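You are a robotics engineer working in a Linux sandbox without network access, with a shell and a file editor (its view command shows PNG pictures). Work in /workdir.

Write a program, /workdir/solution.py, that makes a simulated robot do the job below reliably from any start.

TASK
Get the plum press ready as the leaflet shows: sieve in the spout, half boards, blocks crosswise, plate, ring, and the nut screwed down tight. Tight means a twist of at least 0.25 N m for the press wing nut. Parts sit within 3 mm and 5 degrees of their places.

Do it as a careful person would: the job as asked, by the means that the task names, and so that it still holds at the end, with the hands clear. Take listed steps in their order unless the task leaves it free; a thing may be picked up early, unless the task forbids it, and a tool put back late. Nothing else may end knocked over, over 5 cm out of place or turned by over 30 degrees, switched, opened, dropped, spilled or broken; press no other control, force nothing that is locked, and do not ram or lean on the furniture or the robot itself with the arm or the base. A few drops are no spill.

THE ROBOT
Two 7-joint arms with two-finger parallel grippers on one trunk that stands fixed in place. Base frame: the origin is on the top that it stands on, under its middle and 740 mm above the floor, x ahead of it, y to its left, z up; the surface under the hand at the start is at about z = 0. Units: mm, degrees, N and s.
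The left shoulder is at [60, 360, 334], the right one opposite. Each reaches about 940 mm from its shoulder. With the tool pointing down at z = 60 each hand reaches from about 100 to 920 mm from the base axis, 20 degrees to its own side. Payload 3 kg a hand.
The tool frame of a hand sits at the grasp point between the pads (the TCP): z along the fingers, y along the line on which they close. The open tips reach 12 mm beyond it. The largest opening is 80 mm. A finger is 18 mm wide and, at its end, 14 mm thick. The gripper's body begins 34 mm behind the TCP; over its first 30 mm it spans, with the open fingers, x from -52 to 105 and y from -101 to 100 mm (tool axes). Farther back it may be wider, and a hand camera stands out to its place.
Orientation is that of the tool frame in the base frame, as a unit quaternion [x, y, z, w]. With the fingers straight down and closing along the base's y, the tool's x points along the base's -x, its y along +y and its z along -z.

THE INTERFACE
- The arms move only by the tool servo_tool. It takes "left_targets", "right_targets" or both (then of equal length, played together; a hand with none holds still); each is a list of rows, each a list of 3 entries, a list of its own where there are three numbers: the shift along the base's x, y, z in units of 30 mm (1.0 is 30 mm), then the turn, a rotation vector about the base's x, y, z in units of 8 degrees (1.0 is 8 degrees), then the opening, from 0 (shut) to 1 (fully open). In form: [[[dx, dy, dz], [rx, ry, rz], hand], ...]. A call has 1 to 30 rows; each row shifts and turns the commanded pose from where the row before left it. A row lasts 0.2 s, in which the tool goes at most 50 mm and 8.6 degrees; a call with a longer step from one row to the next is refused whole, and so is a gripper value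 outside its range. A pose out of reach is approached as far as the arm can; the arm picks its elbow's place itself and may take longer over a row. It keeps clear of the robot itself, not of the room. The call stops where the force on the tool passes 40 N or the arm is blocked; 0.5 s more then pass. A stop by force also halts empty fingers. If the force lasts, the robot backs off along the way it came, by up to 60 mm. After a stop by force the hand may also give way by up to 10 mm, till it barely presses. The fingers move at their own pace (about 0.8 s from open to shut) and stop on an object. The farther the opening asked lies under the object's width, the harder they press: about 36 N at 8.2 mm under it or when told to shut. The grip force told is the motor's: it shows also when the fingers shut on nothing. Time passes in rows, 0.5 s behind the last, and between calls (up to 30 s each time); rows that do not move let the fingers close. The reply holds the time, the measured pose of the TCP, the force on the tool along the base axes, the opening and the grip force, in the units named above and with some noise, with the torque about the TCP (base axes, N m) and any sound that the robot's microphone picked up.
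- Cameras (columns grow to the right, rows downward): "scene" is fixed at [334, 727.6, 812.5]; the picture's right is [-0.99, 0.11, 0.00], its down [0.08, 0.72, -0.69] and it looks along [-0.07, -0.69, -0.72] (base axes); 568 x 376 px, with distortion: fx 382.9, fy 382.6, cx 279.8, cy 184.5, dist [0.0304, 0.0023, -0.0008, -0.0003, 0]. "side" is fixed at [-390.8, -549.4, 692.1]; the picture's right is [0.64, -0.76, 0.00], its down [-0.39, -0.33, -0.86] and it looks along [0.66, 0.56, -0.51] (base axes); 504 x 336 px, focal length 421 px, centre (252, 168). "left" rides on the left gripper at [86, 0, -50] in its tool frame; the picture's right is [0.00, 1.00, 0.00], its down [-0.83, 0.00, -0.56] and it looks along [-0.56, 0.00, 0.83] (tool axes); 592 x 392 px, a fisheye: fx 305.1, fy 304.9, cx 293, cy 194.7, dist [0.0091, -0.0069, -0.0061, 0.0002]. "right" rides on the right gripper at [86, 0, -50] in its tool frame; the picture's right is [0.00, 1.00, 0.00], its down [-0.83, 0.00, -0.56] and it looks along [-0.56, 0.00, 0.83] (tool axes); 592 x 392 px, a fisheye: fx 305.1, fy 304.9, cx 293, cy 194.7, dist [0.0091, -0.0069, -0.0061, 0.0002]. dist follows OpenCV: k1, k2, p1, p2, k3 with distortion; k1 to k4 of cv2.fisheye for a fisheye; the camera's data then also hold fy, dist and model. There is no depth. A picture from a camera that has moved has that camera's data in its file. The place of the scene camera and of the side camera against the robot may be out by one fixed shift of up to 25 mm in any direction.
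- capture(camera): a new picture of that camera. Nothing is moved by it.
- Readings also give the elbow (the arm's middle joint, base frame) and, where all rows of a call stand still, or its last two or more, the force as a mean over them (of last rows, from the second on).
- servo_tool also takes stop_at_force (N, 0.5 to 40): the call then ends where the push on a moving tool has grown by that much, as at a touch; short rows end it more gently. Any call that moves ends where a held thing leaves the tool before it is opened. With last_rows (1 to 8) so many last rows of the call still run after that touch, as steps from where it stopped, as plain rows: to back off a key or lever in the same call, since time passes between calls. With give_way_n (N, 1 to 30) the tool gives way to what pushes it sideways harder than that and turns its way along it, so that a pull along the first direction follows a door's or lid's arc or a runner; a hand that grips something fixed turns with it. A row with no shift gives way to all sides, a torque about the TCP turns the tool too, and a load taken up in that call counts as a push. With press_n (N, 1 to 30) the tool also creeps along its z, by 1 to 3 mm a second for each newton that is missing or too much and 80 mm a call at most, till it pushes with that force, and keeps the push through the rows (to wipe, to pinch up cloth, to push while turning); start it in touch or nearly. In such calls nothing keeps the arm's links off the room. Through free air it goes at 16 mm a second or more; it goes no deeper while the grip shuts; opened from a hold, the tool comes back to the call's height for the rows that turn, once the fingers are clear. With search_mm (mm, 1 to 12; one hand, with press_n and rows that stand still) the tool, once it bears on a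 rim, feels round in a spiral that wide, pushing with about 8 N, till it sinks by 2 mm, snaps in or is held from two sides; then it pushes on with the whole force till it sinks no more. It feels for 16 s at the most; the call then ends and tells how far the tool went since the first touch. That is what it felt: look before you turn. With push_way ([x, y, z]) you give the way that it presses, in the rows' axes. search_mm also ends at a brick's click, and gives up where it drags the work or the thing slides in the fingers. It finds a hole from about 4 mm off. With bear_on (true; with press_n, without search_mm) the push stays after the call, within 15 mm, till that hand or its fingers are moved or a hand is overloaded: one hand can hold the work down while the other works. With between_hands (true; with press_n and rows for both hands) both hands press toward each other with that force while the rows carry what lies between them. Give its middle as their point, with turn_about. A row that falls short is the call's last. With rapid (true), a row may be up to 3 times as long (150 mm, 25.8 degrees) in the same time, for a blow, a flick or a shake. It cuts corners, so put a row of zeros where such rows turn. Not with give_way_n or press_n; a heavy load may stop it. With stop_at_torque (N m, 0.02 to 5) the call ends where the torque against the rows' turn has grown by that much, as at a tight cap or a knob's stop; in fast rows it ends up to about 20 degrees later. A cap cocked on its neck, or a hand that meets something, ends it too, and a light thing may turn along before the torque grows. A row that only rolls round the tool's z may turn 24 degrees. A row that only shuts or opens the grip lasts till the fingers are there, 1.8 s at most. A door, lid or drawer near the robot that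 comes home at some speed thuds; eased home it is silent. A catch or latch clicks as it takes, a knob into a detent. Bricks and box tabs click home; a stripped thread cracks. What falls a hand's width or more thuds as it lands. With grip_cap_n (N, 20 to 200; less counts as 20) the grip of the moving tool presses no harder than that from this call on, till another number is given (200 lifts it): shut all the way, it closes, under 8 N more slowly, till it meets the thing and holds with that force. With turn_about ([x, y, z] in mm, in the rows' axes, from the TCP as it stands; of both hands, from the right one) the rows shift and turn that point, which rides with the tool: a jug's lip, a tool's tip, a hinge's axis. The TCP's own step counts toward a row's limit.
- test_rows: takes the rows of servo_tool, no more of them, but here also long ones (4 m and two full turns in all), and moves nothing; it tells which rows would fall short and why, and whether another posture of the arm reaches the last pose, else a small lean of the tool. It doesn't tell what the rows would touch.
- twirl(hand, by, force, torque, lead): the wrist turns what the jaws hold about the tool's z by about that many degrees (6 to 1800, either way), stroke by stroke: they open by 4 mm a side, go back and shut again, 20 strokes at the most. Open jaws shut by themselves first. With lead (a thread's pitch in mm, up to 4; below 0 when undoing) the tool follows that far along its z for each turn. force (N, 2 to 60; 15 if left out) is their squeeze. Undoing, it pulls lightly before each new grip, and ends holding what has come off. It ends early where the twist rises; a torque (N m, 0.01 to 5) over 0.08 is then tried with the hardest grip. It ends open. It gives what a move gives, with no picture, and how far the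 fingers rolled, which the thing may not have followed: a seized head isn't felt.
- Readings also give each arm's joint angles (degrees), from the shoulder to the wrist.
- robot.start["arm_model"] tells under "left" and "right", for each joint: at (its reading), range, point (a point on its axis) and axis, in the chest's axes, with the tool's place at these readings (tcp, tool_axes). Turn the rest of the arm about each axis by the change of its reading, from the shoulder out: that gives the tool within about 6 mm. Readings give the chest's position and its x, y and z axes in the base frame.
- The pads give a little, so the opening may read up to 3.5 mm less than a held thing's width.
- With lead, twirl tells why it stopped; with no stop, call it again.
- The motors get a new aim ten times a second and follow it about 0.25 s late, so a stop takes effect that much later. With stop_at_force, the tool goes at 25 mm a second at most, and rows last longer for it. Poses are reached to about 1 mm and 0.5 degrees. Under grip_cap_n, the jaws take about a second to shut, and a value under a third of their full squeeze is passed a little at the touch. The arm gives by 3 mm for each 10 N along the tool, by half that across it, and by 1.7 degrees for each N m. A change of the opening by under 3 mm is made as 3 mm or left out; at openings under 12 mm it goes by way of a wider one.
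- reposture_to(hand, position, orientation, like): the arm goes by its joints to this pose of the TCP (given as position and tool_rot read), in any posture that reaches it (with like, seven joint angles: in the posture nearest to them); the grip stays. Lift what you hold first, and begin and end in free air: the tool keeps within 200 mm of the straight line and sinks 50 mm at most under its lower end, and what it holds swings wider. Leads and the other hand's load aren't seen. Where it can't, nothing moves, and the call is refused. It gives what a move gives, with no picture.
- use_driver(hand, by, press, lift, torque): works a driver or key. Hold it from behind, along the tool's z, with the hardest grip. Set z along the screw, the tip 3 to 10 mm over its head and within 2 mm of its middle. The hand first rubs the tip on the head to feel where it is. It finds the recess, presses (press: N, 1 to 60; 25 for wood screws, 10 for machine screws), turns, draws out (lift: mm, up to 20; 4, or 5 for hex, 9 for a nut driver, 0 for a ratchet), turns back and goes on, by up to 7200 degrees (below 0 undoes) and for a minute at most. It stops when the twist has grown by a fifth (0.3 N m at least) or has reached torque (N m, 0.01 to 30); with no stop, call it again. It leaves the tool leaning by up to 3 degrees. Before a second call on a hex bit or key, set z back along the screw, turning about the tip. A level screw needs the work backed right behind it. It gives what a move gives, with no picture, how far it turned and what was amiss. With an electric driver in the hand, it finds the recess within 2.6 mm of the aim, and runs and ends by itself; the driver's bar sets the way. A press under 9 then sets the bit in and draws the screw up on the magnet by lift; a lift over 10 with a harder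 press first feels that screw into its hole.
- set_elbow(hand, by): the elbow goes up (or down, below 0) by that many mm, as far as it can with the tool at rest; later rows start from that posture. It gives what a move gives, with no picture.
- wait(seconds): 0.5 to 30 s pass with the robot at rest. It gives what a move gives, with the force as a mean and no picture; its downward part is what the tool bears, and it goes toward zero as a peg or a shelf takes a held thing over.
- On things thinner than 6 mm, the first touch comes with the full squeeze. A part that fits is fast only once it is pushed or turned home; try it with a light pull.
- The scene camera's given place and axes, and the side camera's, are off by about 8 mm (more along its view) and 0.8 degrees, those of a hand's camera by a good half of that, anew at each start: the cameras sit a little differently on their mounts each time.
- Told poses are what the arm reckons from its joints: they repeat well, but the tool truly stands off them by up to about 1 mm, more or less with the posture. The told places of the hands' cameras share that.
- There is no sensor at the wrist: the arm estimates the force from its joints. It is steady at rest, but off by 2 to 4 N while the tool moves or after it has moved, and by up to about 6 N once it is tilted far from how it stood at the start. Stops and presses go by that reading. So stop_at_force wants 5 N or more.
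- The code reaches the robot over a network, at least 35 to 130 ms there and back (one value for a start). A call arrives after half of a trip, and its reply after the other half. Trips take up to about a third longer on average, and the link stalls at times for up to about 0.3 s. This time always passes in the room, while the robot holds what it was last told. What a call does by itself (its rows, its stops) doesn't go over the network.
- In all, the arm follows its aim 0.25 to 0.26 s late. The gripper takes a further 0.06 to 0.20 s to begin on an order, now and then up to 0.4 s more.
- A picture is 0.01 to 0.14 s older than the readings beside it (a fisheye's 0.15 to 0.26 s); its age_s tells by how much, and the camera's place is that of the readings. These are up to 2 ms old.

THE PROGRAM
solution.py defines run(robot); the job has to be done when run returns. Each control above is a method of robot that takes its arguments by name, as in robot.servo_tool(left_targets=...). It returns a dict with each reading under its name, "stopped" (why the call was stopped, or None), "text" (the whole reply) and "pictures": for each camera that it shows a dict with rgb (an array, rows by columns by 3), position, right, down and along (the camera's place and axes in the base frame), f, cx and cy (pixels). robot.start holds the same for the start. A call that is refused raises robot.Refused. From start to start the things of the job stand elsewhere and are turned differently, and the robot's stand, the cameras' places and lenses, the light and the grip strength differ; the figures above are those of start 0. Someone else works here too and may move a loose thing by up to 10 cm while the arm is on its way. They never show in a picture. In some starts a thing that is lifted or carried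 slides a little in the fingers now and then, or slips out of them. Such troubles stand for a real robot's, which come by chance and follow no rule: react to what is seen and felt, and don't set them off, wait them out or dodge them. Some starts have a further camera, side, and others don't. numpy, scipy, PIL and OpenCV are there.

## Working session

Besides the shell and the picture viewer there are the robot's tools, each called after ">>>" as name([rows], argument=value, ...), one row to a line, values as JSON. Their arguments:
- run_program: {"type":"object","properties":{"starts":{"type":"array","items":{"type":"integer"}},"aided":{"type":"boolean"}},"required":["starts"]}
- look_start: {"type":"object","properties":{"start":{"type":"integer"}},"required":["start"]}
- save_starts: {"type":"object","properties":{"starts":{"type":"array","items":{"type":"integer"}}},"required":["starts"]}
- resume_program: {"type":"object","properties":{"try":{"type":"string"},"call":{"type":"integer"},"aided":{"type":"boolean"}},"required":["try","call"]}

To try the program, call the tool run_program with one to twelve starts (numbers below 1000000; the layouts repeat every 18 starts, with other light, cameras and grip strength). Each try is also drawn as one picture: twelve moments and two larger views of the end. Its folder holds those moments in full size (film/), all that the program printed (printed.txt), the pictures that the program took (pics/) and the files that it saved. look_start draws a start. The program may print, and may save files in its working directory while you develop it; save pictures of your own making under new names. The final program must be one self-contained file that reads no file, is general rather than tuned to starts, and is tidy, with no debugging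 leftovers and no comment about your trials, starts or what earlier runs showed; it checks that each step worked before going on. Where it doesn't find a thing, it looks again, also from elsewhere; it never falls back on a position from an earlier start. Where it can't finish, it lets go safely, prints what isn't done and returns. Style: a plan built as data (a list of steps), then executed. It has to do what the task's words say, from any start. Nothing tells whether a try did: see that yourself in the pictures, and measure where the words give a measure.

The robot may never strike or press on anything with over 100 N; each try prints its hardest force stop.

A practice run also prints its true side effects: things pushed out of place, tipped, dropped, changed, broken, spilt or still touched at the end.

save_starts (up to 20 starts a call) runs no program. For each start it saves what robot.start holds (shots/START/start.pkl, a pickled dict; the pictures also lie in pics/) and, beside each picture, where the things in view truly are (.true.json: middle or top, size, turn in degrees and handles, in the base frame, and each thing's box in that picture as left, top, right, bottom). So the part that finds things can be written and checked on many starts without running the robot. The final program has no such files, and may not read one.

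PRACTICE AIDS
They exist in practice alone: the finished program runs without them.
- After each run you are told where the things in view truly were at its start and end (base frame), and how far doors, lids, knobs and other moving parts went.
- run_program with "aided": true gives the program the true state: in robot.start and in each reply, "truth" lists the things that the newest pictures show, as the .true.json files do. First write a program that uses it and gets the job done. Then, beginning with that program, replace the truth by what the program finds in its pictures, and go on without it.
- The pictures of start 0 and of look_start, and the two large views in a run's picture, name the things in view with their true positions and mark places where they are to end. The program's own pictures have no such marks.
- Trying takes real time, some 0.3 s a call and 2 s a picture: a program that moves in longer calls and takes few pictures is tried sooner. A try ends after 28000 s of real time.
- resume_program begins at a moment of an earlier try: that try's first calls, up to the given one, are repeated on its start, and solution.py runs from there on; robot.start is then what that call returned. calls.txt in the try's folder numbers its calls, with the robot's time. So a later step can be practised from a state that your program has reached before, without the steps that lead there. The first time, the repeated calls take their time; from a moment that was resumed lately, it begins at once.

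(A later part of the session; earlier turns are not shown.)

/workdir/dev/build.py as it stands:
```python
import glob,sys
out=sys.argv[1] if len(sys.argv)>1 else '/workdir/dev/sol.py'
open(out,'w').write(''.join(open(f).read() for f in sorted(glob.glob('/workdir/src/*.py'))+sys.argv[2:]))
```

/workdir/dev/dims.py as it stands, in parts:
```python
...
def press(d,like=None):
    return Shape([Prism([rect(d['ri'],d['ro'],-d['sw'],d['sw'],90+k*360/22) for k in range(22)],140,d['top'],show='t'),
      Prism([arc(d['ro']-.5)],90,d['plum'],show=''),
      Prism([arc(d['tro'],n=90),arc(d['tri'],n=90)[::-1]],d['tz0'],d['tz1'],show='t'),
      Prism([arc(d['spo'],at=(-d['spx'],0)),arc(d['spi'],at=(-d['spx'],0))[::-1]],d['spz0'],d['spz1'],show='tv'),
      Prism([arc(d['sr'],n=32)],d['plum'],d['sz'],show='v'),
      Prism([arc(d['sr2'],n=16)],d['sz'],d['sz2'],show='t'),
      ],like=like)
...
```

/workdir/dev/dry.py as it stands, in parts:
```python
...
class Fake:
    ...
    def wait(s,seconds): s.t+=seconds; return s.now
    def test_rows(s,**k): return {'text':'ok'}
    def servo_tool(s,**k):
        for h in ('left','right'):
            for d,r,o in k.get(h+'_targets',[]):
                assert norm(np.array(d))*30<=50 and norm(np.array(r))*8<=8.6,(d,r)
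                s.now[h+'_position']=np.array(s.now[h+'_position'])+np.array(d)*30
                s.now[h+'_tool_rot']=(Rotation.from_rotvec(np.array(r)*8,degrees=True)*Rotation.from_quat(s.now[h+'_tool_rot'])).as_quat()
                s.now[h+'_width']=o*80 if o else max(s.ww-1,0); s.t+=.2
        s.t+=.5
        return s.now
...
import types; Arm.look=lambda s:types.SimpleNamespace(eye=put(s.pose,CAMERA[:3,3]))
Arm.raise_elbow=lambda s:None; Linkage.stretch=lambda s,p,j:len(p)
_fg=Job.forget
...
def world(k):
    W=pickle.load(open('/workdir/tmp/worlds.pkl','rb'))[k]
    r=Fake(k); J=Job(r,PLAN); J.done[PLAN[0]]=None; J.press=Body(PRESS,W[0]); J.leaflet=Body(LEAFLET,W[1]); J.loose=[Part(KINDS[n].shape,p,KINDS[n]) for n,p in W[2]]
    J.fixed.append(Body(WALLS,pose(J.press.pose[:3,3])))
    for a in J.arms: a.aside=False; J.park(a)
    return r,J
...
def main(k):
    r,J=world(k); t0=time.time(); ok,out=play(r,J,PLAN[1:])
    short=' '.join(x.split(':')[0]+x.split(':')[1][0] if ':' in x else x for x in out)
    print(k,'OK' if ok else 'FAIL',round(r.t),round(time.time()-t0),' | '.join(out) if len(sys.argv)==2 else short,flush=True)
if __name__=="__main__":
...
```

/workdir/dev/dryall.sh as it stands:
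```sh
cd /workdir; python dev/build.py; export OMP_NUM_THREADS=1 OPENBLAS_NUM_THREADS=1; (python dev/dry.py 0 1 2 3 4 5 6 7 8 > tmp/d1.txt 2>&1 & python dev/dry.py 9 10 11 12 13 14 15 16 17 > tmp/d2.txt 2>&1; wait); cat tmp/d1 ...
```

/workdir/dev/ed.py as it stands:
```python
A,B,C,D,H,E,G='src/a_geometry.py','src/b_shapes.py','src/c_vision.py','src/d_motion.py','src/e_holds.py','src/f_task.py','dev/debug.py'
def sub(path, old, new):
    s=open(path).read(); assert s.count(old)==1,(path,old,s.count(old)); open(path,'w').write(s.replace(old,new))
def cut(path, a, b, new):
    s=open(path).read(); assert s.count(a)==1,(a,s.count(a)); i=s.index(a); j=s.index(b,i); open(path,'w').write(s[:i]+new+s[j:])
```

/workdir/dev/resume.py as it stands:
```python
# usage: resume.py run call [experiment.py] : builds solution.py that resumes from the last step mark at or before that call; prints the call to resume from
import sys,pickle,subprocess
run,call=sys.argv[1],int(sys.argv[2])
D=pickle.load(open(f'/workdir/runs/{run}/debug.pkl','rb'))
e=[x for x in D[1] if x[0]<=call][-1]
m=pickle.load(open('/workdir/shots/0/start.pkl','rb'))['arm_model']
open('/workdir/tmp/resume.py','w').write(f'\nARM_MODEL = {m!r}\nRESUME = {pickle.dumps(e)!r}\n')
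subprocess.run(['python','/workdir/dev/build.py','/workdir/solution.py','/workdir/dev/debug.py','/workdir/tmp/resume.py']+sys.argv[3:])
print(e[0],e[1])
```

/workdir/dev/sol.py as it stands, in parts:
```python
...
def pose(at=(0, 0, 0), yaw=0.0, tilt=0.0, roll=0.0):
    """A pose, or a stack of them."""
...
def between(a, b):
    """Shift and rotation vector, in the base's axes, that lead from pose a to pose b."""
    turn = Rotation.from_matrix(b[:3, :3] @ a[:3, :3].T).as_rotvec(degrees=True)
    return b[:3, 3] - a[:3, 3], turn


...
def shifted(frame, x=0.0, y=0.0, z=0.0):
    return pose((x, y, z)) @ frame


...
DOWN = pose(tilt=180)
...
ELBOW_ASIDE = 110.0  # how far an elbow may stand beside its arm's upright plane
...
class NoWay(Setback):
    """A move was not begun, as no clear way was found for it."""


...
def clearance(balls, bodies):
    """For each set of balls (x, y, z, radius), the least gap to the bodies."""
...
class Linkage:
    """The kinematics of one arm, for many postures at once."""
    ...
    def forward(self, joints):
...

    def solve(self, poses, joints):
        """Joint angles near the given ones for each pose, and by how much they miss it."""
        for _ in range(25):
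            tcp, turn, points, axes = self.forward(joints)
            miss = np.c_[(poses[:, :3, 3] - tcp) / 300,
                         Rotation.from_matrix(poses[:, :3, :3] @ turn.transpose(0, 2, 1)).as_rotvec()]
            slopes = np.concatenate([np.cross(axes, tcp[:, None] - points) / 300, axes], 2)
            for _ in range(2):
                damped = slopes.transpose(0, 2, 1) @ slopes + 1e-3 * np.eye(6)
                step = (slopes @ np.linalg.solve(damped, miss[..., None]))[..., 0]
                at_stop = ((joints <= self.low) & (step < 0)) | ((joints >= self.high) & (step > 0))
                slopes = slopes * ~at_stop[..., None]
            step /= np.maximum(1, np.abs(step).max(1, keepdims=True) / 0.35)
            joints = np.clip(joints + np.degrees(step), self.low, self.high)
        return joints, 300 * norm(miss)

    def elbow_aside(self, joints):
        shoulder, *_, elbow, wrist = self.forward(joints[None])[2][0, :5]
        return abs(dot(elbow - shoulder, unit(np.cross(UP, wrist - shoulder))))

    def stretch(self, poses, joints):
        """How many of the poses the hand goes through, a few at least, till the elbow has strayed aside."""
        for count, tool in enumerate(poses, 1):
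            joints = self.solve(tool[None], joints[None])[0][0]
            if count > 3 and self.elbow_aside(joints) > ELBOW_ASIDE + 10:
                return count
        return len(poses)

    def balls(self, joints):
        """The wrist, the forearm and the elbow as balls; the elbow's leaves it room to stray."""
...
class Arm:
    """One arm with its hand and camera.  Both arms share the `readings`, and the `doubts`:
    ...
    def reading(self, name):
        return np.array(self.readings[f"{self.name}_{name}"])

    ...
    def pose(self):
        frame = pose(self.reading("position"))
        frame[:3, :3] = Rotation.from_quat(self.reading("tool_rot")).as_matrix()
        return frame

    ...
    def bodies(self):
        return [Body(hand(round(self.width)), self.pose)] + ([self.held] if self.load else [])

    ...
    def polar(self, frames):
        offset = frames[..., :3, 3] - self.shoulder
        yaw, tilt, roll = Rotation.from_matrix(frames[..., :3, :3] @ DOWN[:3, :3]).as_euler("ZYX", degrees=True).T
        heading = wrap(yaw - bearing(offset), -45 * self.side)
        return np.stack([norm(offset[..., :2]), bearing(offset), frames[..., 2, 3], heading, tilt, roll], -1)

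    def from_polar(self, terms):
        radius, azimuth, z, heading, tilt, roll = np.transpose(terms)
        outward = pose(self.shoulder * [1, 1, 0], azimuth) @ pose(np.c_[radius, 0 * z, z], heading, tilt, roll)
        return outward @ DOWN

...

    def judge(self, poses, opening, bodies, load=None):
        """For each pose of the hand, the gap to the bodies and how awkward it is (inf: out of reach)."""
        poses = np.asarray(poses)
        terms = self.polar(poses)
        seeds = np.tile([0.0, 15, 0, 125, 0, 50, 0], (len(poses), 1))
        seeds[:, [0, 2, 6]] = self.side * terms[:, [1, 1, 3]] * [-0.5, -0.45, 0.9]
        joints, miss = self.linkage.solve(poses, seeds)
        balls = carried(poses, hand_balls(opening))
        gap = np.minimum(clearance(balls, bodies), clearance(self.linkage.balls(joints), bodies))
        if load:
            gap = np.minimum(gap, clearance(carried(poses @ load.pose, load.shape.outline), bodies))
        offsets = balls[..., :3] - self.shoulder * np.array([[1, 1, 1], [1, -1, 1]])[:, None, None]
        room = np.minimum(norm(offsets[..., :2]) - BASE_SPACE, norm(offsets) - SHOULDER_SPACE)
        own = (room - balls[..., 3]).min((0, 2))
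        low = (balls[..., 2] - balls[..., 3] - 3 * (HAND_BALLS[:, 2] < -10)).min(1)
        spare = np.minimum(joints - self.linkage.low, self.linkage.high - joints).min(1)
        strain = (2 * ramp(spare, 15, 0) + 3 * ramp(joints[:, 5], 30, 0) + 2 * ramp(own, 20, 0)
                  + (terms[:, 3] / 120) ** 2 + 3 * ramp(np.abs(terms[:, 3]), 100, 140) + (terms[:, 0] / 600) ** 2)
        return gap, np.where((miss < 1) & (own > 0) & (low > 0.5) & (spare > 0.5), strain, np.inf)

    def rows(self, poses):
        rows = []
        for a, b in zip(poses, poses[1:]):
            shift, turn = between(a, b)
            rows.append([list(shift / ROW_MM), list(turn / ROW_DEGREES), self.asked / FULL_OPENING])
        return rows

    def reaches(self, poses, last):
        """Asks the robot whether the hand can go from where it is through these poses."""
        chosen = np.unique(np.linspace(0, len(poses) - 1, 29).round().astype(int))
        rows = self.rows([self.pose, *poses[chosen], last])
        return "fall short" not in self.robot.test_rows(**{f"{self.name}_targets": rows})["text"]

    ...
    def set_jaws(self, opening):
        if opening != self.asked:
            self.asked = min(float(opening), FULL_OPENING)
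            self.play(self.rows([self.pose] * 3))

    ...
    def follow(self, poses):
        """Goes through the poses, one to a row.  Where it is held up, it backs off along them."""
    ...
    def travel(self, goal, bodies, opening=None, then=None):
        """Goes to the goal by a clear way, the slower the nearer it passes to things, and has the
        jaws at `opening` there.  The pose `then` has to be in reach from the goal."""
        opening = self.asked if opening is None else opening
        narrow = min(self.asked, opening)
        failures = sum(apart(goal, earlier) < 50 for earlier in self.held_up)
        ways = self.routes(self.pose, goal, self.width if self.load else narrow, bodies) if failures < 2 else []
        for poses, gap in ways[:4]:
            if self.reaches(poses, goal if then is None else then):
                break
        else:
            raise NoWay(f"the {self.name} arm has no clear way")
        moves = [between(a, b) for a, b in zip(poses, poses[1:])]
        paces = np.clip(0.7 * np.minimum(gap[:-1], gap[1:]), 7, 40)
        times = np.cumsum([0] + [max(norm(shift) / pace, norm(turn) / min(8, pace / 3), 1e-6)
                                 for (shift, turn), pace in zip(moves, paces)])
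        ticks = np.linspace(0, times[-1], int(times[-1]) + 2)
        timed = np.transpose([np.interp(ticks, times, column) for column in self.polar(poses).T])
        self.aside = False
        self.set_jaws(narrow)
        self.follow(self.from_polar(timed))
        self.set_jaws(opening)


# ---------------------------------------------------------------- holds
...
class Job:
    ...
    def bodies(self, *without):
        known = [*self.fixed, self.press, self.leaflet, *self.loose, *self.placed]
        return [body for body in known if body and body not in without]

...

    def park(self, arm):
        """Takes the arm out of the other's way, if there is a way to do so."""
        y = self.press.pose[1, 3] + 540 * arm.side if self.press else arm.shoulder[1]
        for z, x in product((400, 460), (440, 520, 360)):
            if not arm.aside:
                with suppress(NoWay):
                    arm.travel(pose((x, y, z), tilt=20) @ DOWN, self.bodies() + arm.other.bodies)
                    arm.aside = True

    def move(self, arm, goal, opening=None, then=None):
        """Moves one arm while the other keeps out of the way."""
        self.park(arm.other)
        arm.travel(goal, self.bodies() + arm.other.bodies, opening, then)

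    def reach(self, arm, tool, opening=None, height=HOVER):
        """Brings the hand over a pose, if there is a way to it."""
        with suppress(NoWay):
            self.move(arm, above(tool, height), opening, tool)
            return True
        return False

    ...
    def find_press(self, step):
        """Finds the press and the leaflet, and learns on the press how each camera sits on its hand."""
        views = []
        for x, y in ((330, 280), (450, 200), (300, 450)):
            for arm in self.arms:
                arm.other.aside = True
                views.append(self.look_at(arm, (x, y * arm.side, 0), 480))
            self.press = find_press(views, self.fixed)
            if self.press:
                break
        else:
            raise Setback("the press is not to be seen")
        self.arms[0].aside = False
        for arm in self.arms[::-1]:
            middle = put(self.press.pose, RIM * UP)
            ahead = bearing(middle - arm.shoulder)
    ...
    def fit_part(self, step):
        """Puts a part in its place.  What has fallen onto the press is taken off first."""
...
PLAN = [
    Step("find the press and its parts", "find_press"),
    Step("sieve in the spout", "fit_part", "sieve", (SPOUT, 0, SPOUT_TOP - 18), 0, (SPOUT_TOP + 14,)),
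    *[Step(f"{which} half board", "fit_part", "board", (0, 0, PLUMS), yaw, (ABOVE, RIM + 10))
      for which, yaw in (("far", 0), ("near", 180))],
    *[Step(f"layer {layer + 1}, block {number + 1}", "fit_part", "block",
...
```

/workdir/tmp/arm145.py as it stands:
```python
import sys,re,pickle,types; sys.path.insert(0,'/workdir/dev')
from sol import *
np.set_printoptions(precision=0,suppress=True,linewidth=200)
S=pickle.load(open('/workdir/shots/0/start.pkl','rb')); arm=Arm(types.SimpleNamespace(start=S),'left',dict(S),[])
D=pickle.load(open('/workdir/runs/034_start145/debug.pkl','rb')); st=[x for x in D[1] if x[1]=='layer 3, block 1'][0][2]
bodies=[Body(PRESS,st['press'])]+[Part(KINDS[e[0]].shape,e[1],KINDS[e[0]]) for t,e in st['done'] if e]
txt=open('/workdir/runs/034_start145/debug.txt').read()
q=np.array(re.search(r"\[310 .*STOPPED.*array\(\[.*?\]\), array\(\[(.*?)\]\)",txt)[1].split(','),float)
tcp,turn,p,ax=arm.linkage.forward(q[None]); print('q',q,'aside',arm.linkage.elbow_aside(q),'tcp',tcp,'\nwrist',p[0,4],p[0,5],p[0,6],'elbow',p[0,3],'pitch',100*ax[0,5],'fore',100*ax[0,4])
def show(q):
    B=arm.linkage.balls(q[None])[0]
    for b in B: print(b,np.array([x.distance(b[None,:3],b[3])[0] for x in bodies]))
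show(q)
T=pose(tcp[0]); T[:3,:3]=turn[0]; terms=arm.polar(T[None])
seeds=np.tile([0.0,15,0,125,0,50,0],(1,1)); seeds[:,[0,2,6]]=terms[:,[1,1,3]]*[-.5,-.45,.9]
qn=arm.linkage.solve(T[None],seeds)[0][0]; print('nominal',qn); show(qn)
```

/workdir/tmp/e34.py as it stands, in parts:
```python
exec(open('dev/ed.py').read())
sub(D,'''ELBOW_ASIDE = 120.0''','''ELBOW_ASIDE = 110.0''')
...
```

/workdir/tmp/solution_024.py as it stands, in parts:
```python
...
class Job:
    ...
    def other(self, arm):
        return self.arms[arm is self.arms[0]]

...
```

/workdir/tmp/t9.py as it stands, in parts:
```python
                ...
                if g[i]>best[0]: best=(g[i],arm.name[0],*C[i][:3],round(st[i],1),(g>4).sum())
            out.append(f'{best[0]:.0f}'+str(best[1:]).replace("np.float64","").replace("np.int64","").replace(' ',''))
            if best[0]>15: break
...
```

```bash
cd /workdir && cat > tmp/e35.py <<'E'
exec(open('dev/ed.py').read())
sub(D,'''    """A move was not begun, as no clear way was found for it."""''','''    """No clear way was found for a move."""''')
sub(D,'''    def judge(self, poses, opening, bodies, load=None):''','''    def postures(self, poses):
        """For each pose of the hand, the joint angles with the elbow raised, and by how much they miss it."""
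        seeds = np.tile([0.0, 15, 0, 125, 0, 50, 0], (len(poses), 1))
        seeds[:, [0, 2, 6]] = self.side * self.polar(poses)[:, [1, 1, 3]] * [-0.5, -0.45, 0.9]
        return self.linkage.solve(poses, seeds)

    def judge(self, poses, opening, bodies, load=None):''')
sub(D,'''        seeds = np.tile([0.0, 15, 0, 125, 0, 50, 0], (len(poses), 1))
        seeds[:, [0, 2, 6]] = self.side * terms[:, [1, 1, 3]] * [-0.5, -0.45, 0.9]
        joints, miss = self.linkage.solve(poses, seeds)
''','''        joints, miss = self.postures(poses)
''')
sub(D,'''    def rows(self, poses):''','''    def grazes(self, poses, last, bodies):
        """Whether the forearm would graze a body on the way through the poses and straight on to the last.
        Left to itself the arm moves its joints as little as it can, and so leaves the planned postures."""
        shifts = np.linspace(0, 1, 10)[:, None] * between(poses[-1], last)[0]
        poses = np.concatenate([poses, pose(shifts) @ poses[-1]])
        postures = [self.reading("joint angles")]
        for tool, raised in zip(poses, self.postures(poses)[0]):
            joints = self.linkage.next_posture(tool, postures[-1])
            postures.append(raised if self.linkage.elbow_aside(joints) > ELBOW_ASIDE else joints)
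        gaps = clearance(self.linkage.balls(np.array(postures))[:, :-1], bodies)
        return gaps.min() < min(gaps[0] - 1, 5)

    def rows(self, poses):''')
sub(D,'''    def elbow_aside(self, joints):''','''    def next_posture(self, tool, joints):
        return self.solve(tool[None], joints[None], rounds=5)[0][0]

    def elbow_aside(self, joints):''')
sub(D,'''            joints = self.solve(tool[None], joints[None])[0][0]
''','''            joints = self.next_posture(tool, joints)
''')
sub(D,'''    def solve(self, poses, joints):''','''    def solve(self, poses, joints, rounds=25):''')
sub(D,'''        for _ in range(25):''','''        for _ in range(rounds):''')
sub(D,'''        narrow = min(self.asked, opening)
''','''        narrow, last = min(self.asked, opening), goal if then is None else then
''')
sub(D,'''            if self.reaches(poses, goal if then is None else then):''','''            if not self.grazes(poses, last, bodies) and self.reaches(poses, last):''')
sub(D,'''        self.set_jaws(opening)

''' if False else '''        self.follow(self.from_polar(timed))
        self.set_jaws(opening)''','''        self.follow(self.from_polar(timed))
        if self.grazes(goal[None], last, bodies):
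            raise NoWay(f"the {self.name} forearm has no room to go on")
        self.set_jaws(opening)''')
E
python tmp/e35.py && python - <<'E'
s=open('/workdir/dev/dry.py').read()
s=s.replace("s.now[h+'_width']=o*80 if o","_joints(s,h); s.now[h+'_width']=o*80 if o")
s=s.replace("    def test_rows(s,**k)","    def set_elbow(s,hand,by): a=s.arms[hand]; s.now[hand+'_joint angles']=a.postures(a.pose[None])[0][0]; return s.now\n    def test_rows(s,**k)")
s=s.replace("Arm.raise_elbow=lambda s:None; Linkage.stretch=lambda s,p,j:len(p)","""def _joints(s,h):
    T=pose(s.now[h+'_position']); T[:3,:3]=Rotation.from_quat(s.now[h+'_tool_rot']).as_matrix()
    s.now[h+'_joint angles']=s.arms[h].linkage.next_posture(T,np.array(s.now[h+'_joint angles']))
GR=[0]; _gr=Arm.grazes
def _gr2(*a): r=_gr(*a); GR[0]+=r; return r
Arm.grazes=_gr2""")
s=s.replace("J.done[PLAN[0]]=None;","r.arms={a.name:a for a in J.arms}; GR[0]=0; J.done[PLAN[0]]=None;")
s=s.replace("round(time.time()-t0),","round(time.time()-t0),'graze',GR[0],")
open('/workdir/dev/dry.py','w').write(s)
E
python dev/build.py && cat >> tmp/arm145.py <<'E'
arm.readings['left_joint angles']=[29.,3,-24,170,6,8,-42]
tcp,turn,_,_=arm.linkage.forward(arm.reading('joint angles')[None]); T=pose(tcp[0]); T[:3,:3]=turn[0]
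print('grazes',arm.grazes(T[None],shifted(T,z=-45),bodies))
E
python tmp/arm145.py | tail -1; (bash dev/dryall.sh > tmp/dry_out.txt 2>&1 &) ; sleep 5; echo started
```

```text
grazes True
started
```

```bash
cd /workdir && awk '/STEP layer 2, block 2/{c++} c>=4' runs/034_start145/debug.txt | grep "GRASP\|SETBACK\|SET_ASIDE\|HAND_OVER\|PUT_DOWN\|MEETINGS\|STRAY\|REACH" | head -52 | sed 's/np.float64//g; s/np.int64//g; s/array//g; s/  */ /g' | cut -c1-125
```

```text
[697 1049] NOT REACHED row 6: the arm would meet the other arm; short by 37.0 mm and 0.0 degrees; anoth
[698 1049] NOT REACHED row 5: the arm would meet the other arm; short by 7.0 mm and 0.0 degrees; anothe
[699 1049] NOT REACHED row 6: the arm would meet the other arm; short by 22.0 mm and 0.0 degrees; anoth
[700 1049] NOT REACHED row 6: the arm would meet the other arm; short by 36.0 mm and 0.0 degrees; anoth
[701 1049] NOT REACHED row 5: the arm would meet the other arm; short by 6.0 mm and 0.0 degrees; anothe
[702 1049] NOT REACHED row 6: the arm would meet the other arm; short by 36.0 mm and 0.0 degrees; anoth
[703 1049] NOT REACHED row 26: the arm would meet the other arm; short by 16.0 mm and 4.0 degrees; anot
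[704 1049] NOT REACHED row 26: the arm would meet the other arm; short by 23.0 mm and 8.0 degrees; anot
[705 1049] NOT REACHED row 24: the arm would meet the other arm; short by 11.0 mm and 3.0 degrees; anot
[706 1049] NOT REACHED row 22: the arm would meet the other arm; short by 8.0 mm and 2.0 degrees; anoth
[707 1049] NOT REACHED row 6: the arm would meet the other arm; short by 37.0 mm and 0.0 degrees; anoth
[708 1049] NOT REACHED row 5: the arm would meet the other arm; short by 7.0 mm and 0.0 degrees; anothe
[709 1049] NOT REACHED row 6: the arm would meet the other arm; short by 22.0 mm and 0.0 degrees; anoth
[710 1049] NOT REACHED row 6: the arm would meet the other arm; short by 36.0 mm and 0.0 degrees; anoth
[711 1049] NOT REACHED row 5: the arm would meet the other arm; short by 6.0 mm and 0.0 degrees; anothe
[712 1049] NOT REACHED row 6: the arm would meet the other arm; short by 36.0 mm and 0.0 degrees; anoth
[715 1081] REACH right [460. 40. 22. 20. 10. 0.] opening None
[721 1089] SET_ASIDE True
[721 1089] SETBACK Setback('the part had to change its hold')
[722 1089] NOT REACHED row 5: the arm would meet the other arm; short by 17.0 mm and 0.0 degrees; anoth
[723 1089] NOT REACHED row 5: the arm would meet the other arm; short by 31.0 mm and 0.0 degrees; anoth
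[724 1089] NOT REACHED row 5: the arm would meet the other arm; short by 17.0 mm and 0.0 degrees; anoth
[725 1089] NOT REACHED row 5: the arm would meet the other arm; short by 16.0 mm and 0.0 degrees; anoth
[726 1089] NOT REACHED row 5: the arm would meet the other arm; short by 31.0 mm and 0.0 degrees; anoth
[727 1089] NOT REACHED row 5: the arm would meet the other arm; short by 16.0 mm and 0.0 degrees; anoth
[730 1094] REACH right [460. 40. 21. 21. 10. -0.] opening 37.0
[730 1094] GRASP 13.0 ('block [400. -90. 10.] tilt 0', (24), (9.5))
[739 1102] NOT REACHED row 5: the arm would meet the other arm; short by 16.0 mm and 0.0 degrees; anoth
[740 1102] NOT REACHED row 5: the arm would meet the other arm; short by 30.0 mm and 0.0 degrees; anoth
[741 1102] NOT REACHED row 5: the arm would meet the other arm; short by 16.0 mm and 0.0 degrees; anoth
[742 1102] NOT REACHED row 5: the arm would meet the other arm; short by 14.0 mm and 0.0 degrees; anoth
[743 1102] NOT REACHED row 5: the arm would meet the other arm; short by 30.0 mm and 0.0 degrees; anoth
[744 1102] NOT REACHED row 5: the arm would meet the other arm; short by 14.0 mm and 0.0 degrees; anoth
[745 1102] NOT REACHED row 26: the arm would meet the other arm; short by 9.0 mm and 1.0 degrees; anoth
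[746 1102] NOT REACHED row 28: the arm would meet the other arm; short by 10.0 mm and 1.0 degrees; anot
[747 1102] NOT REACHED row 24: the arm would meet the other arm; short by 9.0 mm and 1.0 degrees; anoth
[748 1102] NOT REACHED row 5: the arm would meet the other arm; short by 16.0 mm and 0.0 degrees; anoth
[749 1102] NOT REACHED row 5: the arm would meet the other arm; short by 30.0 mm and 0.0 degrees; anoth
[750 1102] NOT REACHED row 5: the arm would meet the other arm; short by 16.0 mm and 0.0 degrees; anoth
[751 1102] NOT REACHED row 5: the arm would meet the other arm; short by 14.0 mm and 0.0 degrees; anoth
[752 1102] NOT REACHED row 5: the arm would meet the other arm; short by 30.0 mm and 0.0 degrees; anoth
[753 1102] NOT REACHED row 5: the arm would meet the other arm; short by 14.0 mm and 0.0 degrees; anoth
[755 1132] REACH right [461. 40. 21. 20. 10. -0.] opening None
[761 1139] SET_ASIDE True
[761 1139] SETBACK Setback('the part had to change its hold')
[762 1139] NOT REACHED row 5: the arm would meet the other arm; short by 16.0 mm and 0.0 degrees; anoth
[763 1139] NOT REACHED row 5: the arm would meet the other arm; short by 30.0 mm and 0.0 degrees; anoth
[764 1139] NOT REACHED row 5: the arm would meet the other arm; short by 16.0 mm and 0.0 degrees; anoth
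[765 1139] NOT REACHED row 5: the arm would meet the other arm; short by 14.0 mm and 0.0 degrees; anoth
[766 1139] NOT REACHED row 5: the arm would meet the other arm; short by 30.0 mm and 0.0 degrees; anoth
[767 1139] NOT REACHED row 5: the arm would meet the other arm; short by 14.0 mm and 0.0 degrees; anoth
[770 1145] REACH right [461. 40. 21. 20. 10. -0.] opening 37.0
```

```bash
cd /workdir && for r in 030 032 034; do echo -n "$r: "; grep -c "meet the other arm" runs/${r}_*/debug.txt | sed 's/.*start//; s/.debug.txt//' | tr '\n' ' '; echo; done; awk -F'[][ ]+' '$2>=640 && $2<=700' runs/034_start145/debug.txt | grep "travel\|ELBOW\|GRASP\|SETBACK" | sed 's/err \[[^]]*\]//; s/  */ /g' | tail -9 | cut -c1-130; awk -F'[][ ]+' '$2>=700' runs/034_start145/debug.txt | grep "travel left\|SETBACK\|ERROR block" | sed 's/err \[[^]]*\]//; s/  */ /g' | head -14 | cut -c1-110
```

```text
030: 115:0 116:0 117:0 118:2 119:0 120:0 121:0 128:1 
032: 133:0 139:0 140:0 141:1 142:0 143:0 
034: 144:0 145:176 146:0 147:0 148:4 149:0 150:0 151:0 152:0 155:0 158:0 161:0 
[655 982] travel left [475. -14. 350. -16. 34. 0.] q [ 8. 8. 10. 103. -8. 102. -11.]
[659 984] travel left [445. -6. 350. -24. 34. 0.] q [ 5. 2. 6. 111. -11. 99. -17.]
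[663 986] travel left [380. -10. 350. -20. 34. 0.] q [ 6. -9. 8. 124. -8. 97. -15.]
[667 989] travel left [414. -19. 350. -11. 34. 0.] q [ 9. -2. 12. 117. -5. 99. -9.]
[673 1009] travel left [323. 33. 62. -9. 24. 0.] q [-17. 11. -14. 153. -0. 41. -6.]
[673 1009] GRASP 13.0 ('block [330. 538. 11.] tilt 90', np.float64(22.0), np.float64(30.2))
[685 1033] travel left [472. -62. 114. -50. 33. 34.] q [ 35. 20. 40. 137. -75. 62. 10.]
[690 1039] travel right [411. 45. 150. 18. -7. 60.] q [ 66. 22. -42. 132. 56. 89. -79.]
[696 1049] SETBACK Setback('the part had to change its hold')
[721 1089] SETBACK Setback('the part had to change its hold')
[761 1139] SETBACK Setback('the part had to change its hold')
[801 1192] SETBACK Setback('the part had to change its hold')
[841 1246] SETBACK Setback('the part had to change its hold')
[881 1303] SETBACK Setback('the part had to change its hold')
[921 1360] SETBACK Setback('the part had to change its hold')
[961 1416] SETBACK Setback('the part had to change its hold')
[976 1430] SETBACK Setback('the block slipped out of the hand')
[1019 1470] travel left [446. 48. 400. -48. 20. 0.] q [-23. -11. -17. 119. -16. 88. -37.]
[1059 1515] ERROR block 0.9 [ 0.7 -0.6 -0.2 0.1 -0. 0.1]
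[1067 1536] travel left [310. -3. 70. -39. -19. -0.] q [ 58. 6. -46. 164. 107. 14. -134.]
[1081 1559] travel left [344. -45. 319. 45. -19. -1.] q [ 45. -44. 5. 164. -13. 48. 57.]
[1092 1572] ERROR block 1.0 [ 0.4 -0.9 -0.3 -0.2 0.1 0.2]
[1096 1609] travel left [154. -54. 102. 55. 16. 42.] q [ 48. -7. 15. 171. -6. 60. 62.]
```

```bash
cd /workdir && cat > tmp/e36.py <<'E'
exec(open('dev/ed.py').read())
cut(E,'''    def park(self, arm):''','''    def reach(self''','''    def park(self, arm):
        """Takes the arm out of the other's way, and tells whether that could be done."""
        y = self.press.pose[1, 3] + 540 * arm.side if self.press else arm.shoulder[1]
        for z, x in product((400, 460), (440, 520, 360)):
            if not arm.aside:
                with suppress(NoWay):
                    arm.travel(pose((x, y, z), tilt=20) @ DOWN, self.bodies() + arm.other.bodies)
                    arm.aside = True
        return arm.aside

    def move(self, arm, goal, opening=None, then=None):
        """Moves one arm while the other keeps out of the way.  If it hems the other in, it makes room first."""
        if not self.park(arm.other) and self.park(arm):
            self.park(arm.other)
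        arm.travel(goal, self.bodies() + arm.other.bodies, opening, then)

''')
sub(E,'''        for arm in self.arms:
            self.park(arm)
        if not all(arm.aside for arm in self.arms):
''','''        if not all([self.park(arm) for arm in self.arms]):
''')
E
python tmp/e36.py && cat > tmp/exp_145.py <<'E'
def EXPERIMENT(job, step):
    job.fit_part([s for s in job.todo if s.action == 'fit_part'][0])
    print('placed', [a.aside for a in job.arms])
    raise _Quit
EXPERIMENT.then = 99
E
python dev/resume.py 034_start145 696 tmp/exp_145.py
```

```text
696 layer 2, block 2
```

>>> resume_program(try="034_start145", call=696)

```text
start 145: the program ran to its end; ended at 1089 s after 30 calls; force stops 0; side effects: none; picture: runs/035_start145/film.png
truly, at the start (base frame, mm): half board middle [170.0, 10.0, 14.0], turned -79.0 degrees; half board middle [373.0, -56.0, 14.0], turned -99.0 degrees; notched block middle [169.0, 235.0, 11.0], turned 12.0 degrees; notched block middle [278.0, 324.0, 11.0], turned 33.0 degrees; notched block middle [182.0, 456.0, 11.0], turned -1.0 degrees; notched block middle [411.0, 310.0, 11.0], turned -42.0 degrees; notched block middle [403.0, 391.0, 11.0], turned 7.0 degrees; notched block middle [382.0, 478.0, 11.0], turned 0.0 degrees; pressure plate middle [174.0, -208.0, 11.0], turned -59.0 degrees; thrust ring middle [429.0, -202.0, 5.0], turned -99.0 degrees; juice sieve middle [585.0, -20.0, 15.0], turned -70.0 degrees; press wing nut middle [459.0, 45.0, 12.0], turned -94.0 degrees; press leaflet middle [590.0, 341.0, 133.0], turned -90.0 degrees
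truly, at the end (base frame, mm): half board middle [319.0, 149.0, 178.0], turned 90.0 degrees; half board middle [382.0, 149.0, 178.0], turned -90.0 degrees; notched block middle [169.0, 235.0, 11.0], turned 12.0 degrees; notched block middle [319.0, 150.0, 206.0], turned -90.0 degrees; notched block middle [350.0, 182.0, 189.0], turned 0.0 degrees; notched block middle [403.0, 316.0, 11.0], turned -42.0 degrees; notched block middle [350.0, 118.0, 189.0], turned 0.0 degrees; notched block middle [382.0, 150.0, 206.0], turned -90.0 degrees; pressure plate middle [174.0, -208.0, 11.0], turned -59.0 degrees; thrust ring middle [429.0, -202.0, 5.0], turned -99.0 degrees; juice sieve middle [233.0, 150.0, 99.0], turned 35.0 degrees; press wing nut middle [459.0, 45.0, 12.0], turned -94.0 degrees; enamel beaker middle [233.0, 150.0, 26.0], turned -90.0 degrees; press leaflet middle [590.0, 341.0, 133.0], turned -90.0 degrees
placed [True, False]
quit
```

```bash
cd /workdir && grep -v "NOT REACHED\|jaws\|slide\|fit press" runs/035_start145/debug.txt | sed 's/err \[[^]]*\]//; s/  */ /g' | cut -c1-110 | head -16; grep -c "NOT REACHED" runs/035_start145/debug.txt; cut -c1-150 tmp/dry_out.txt; python dev/build.py solution.py dev/debug.py
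```

```text
[696 1050] STEP experiment
[696 1050] STEP layer 2, block 2
[703 1050] follow right 17 [381. -5. 400. 5. 20. -0.]
[705 1057] travel right [381. -5. 400. 5. 20. 0.] q [ 40. -24. -38. 125. -12. 95. 9.]
[706 1057] follow left 39 [503. 41. 400. -41. 20. 0.]
[709 1067] travel left [503. 41. 400. -41. 20. 0.] q [-24. 0. -12. 106. -12. 90. -34.]
[710 1067] follow right 22 [596. 64. 316. 26. 10. 0.]
[712 1073] travel right [596. 64. 316. 26. 10. 0.] q [ 75. 15. -10. 100. -2. 74. -25.]
[714 1074] fit block 0.98 moved [-0.7 0.1 -0.2 -0.3 0.1 0. ] at [317.4 150.2 294.2] pic 714 
[717 1076] fit block 0.96 moved [ 0.2 0. 0.1 0. 0.1 -0. ] at [317.3 151.1 294.1] pic 717 
[720 1081] fit block 0.90 moved [ 0.1 -0.2 0.2 -0.1 -0. -0. ] at [318.3 151.1 216.4] pic 720 
[726 1088] fit block 0.94 moved [-0.2 -0.1 0.2 -0. 0.5 -0.1] at [318.8 150.9 194.6] pic 726
[726 1088] ERROR block 0.9 [ 0.8 0. -0.3 -0.2 0.1 0. ]
[726 1088] SETBACK _Quit()
[726 1088] END cpu 5
6
0 OK 400 83 graze 0 44r 14l 38r 24l 24l 24l 24l 24r 24l !!REGRASP 24l 36r 34r 58r
1 OK 402 173 graze 0 44r 38r 38r !!REGRASP 14r 24l 24l 24l 24l 24l DRAGr 24r !!REGRASP 24r 36r 34r 58l
2 OK 386 173 graze 0 44r 38r 38r 24l 24l 24l 24l 24r !!REGRASP 24r DRAGl 24l 36r 34r 58r
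3 OK 368 53 graze 0 44r 38r 14l !!REGRASP 38l 24l 24l 24l 24l 24l 24r 36r 34r 58r
4 OK 381 82 graze 0 44r 38r 14r !!REGRASP 38r 24l 24l 24l 24l 24l 24l !!REGRASP 24l 36r 34r 58r
5 OK 371 52 graze 0 44r 14l 14l !!REGRASP 38l 24l 24l 24l 24l 24l 24r 36r 34r 58r
6 OK 366 235 graze 0 44r 14l 14r 24l 24l 24l 24l DRAGl 24l DRAGl 24l 36r 34r 58r
7 OK 386 306 graze 0 44r 38r 14r 24l 24l 24l 24r !!REGRASP 24r DRAGl 24l DRAGl 24l 36r 34r 58r
8 OK 340 41 graze 0 44r 38r 38r 24l 24l 24l 24l 24l 24r 36r 34r 58r
9 OK 360 77 graze 0 44r 14r 14r !!REGRASP 14r 24l 24l 24l 24l 24l 24r 36r 34r 58r
10 OK 356 47 graze 0 44r 14l 38r 24l 24l 24l 24l 24l 24r 36r 34r 58r
11 OK 341 104 graze 0 44r 38r DRAGr 14r 24l 24l 24l 24l 24l 24l 36r 34r 58r
12 OK 348 43 graze 0 44r 38r 38r 24l 24l 24l 24l 24r 24r 36r 34r 58r
13 OK 367 125 graze 0 44r 14r 14r 24l 24l 24l 24l 24l DRAGr 24l 36r 34r 58r
14 OK 413 245 graze 0 44r 38r 38r 24l 24l 24l 24l 24r !!REGRASP 24r !!block can't be got at DRAGr 24l 36r 34r 58l
15 OK 390 149 graze 0 44r 38r 14l !!REGRASP 14r 24l 24l 24l 24l 24r DRAGl 24l 36r 34r 58r
16 OK 411 116 graze 1 44r 14l 14r !!REGRASP 14r 24l 24l 24l 24l 24l !!REGRASP 24l 24l 36r 34r 58r
17 OK 352 124 graze 0 44r 38r 14r 24l 24l 24l 24l 24l DRAGr 24l 36r 34r 58r
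```

```bash
cd /workdir && python dev/build.py solution.py && python -c "import solution" && cp solution.py tmp/clean_v2.py; awk 'length > 120' solution.py | wc -l; grep -c "_say\|debug\|open(\|truth" solution.py; wc -l solution.py
```

```text
0
0
1899 solution.py
```

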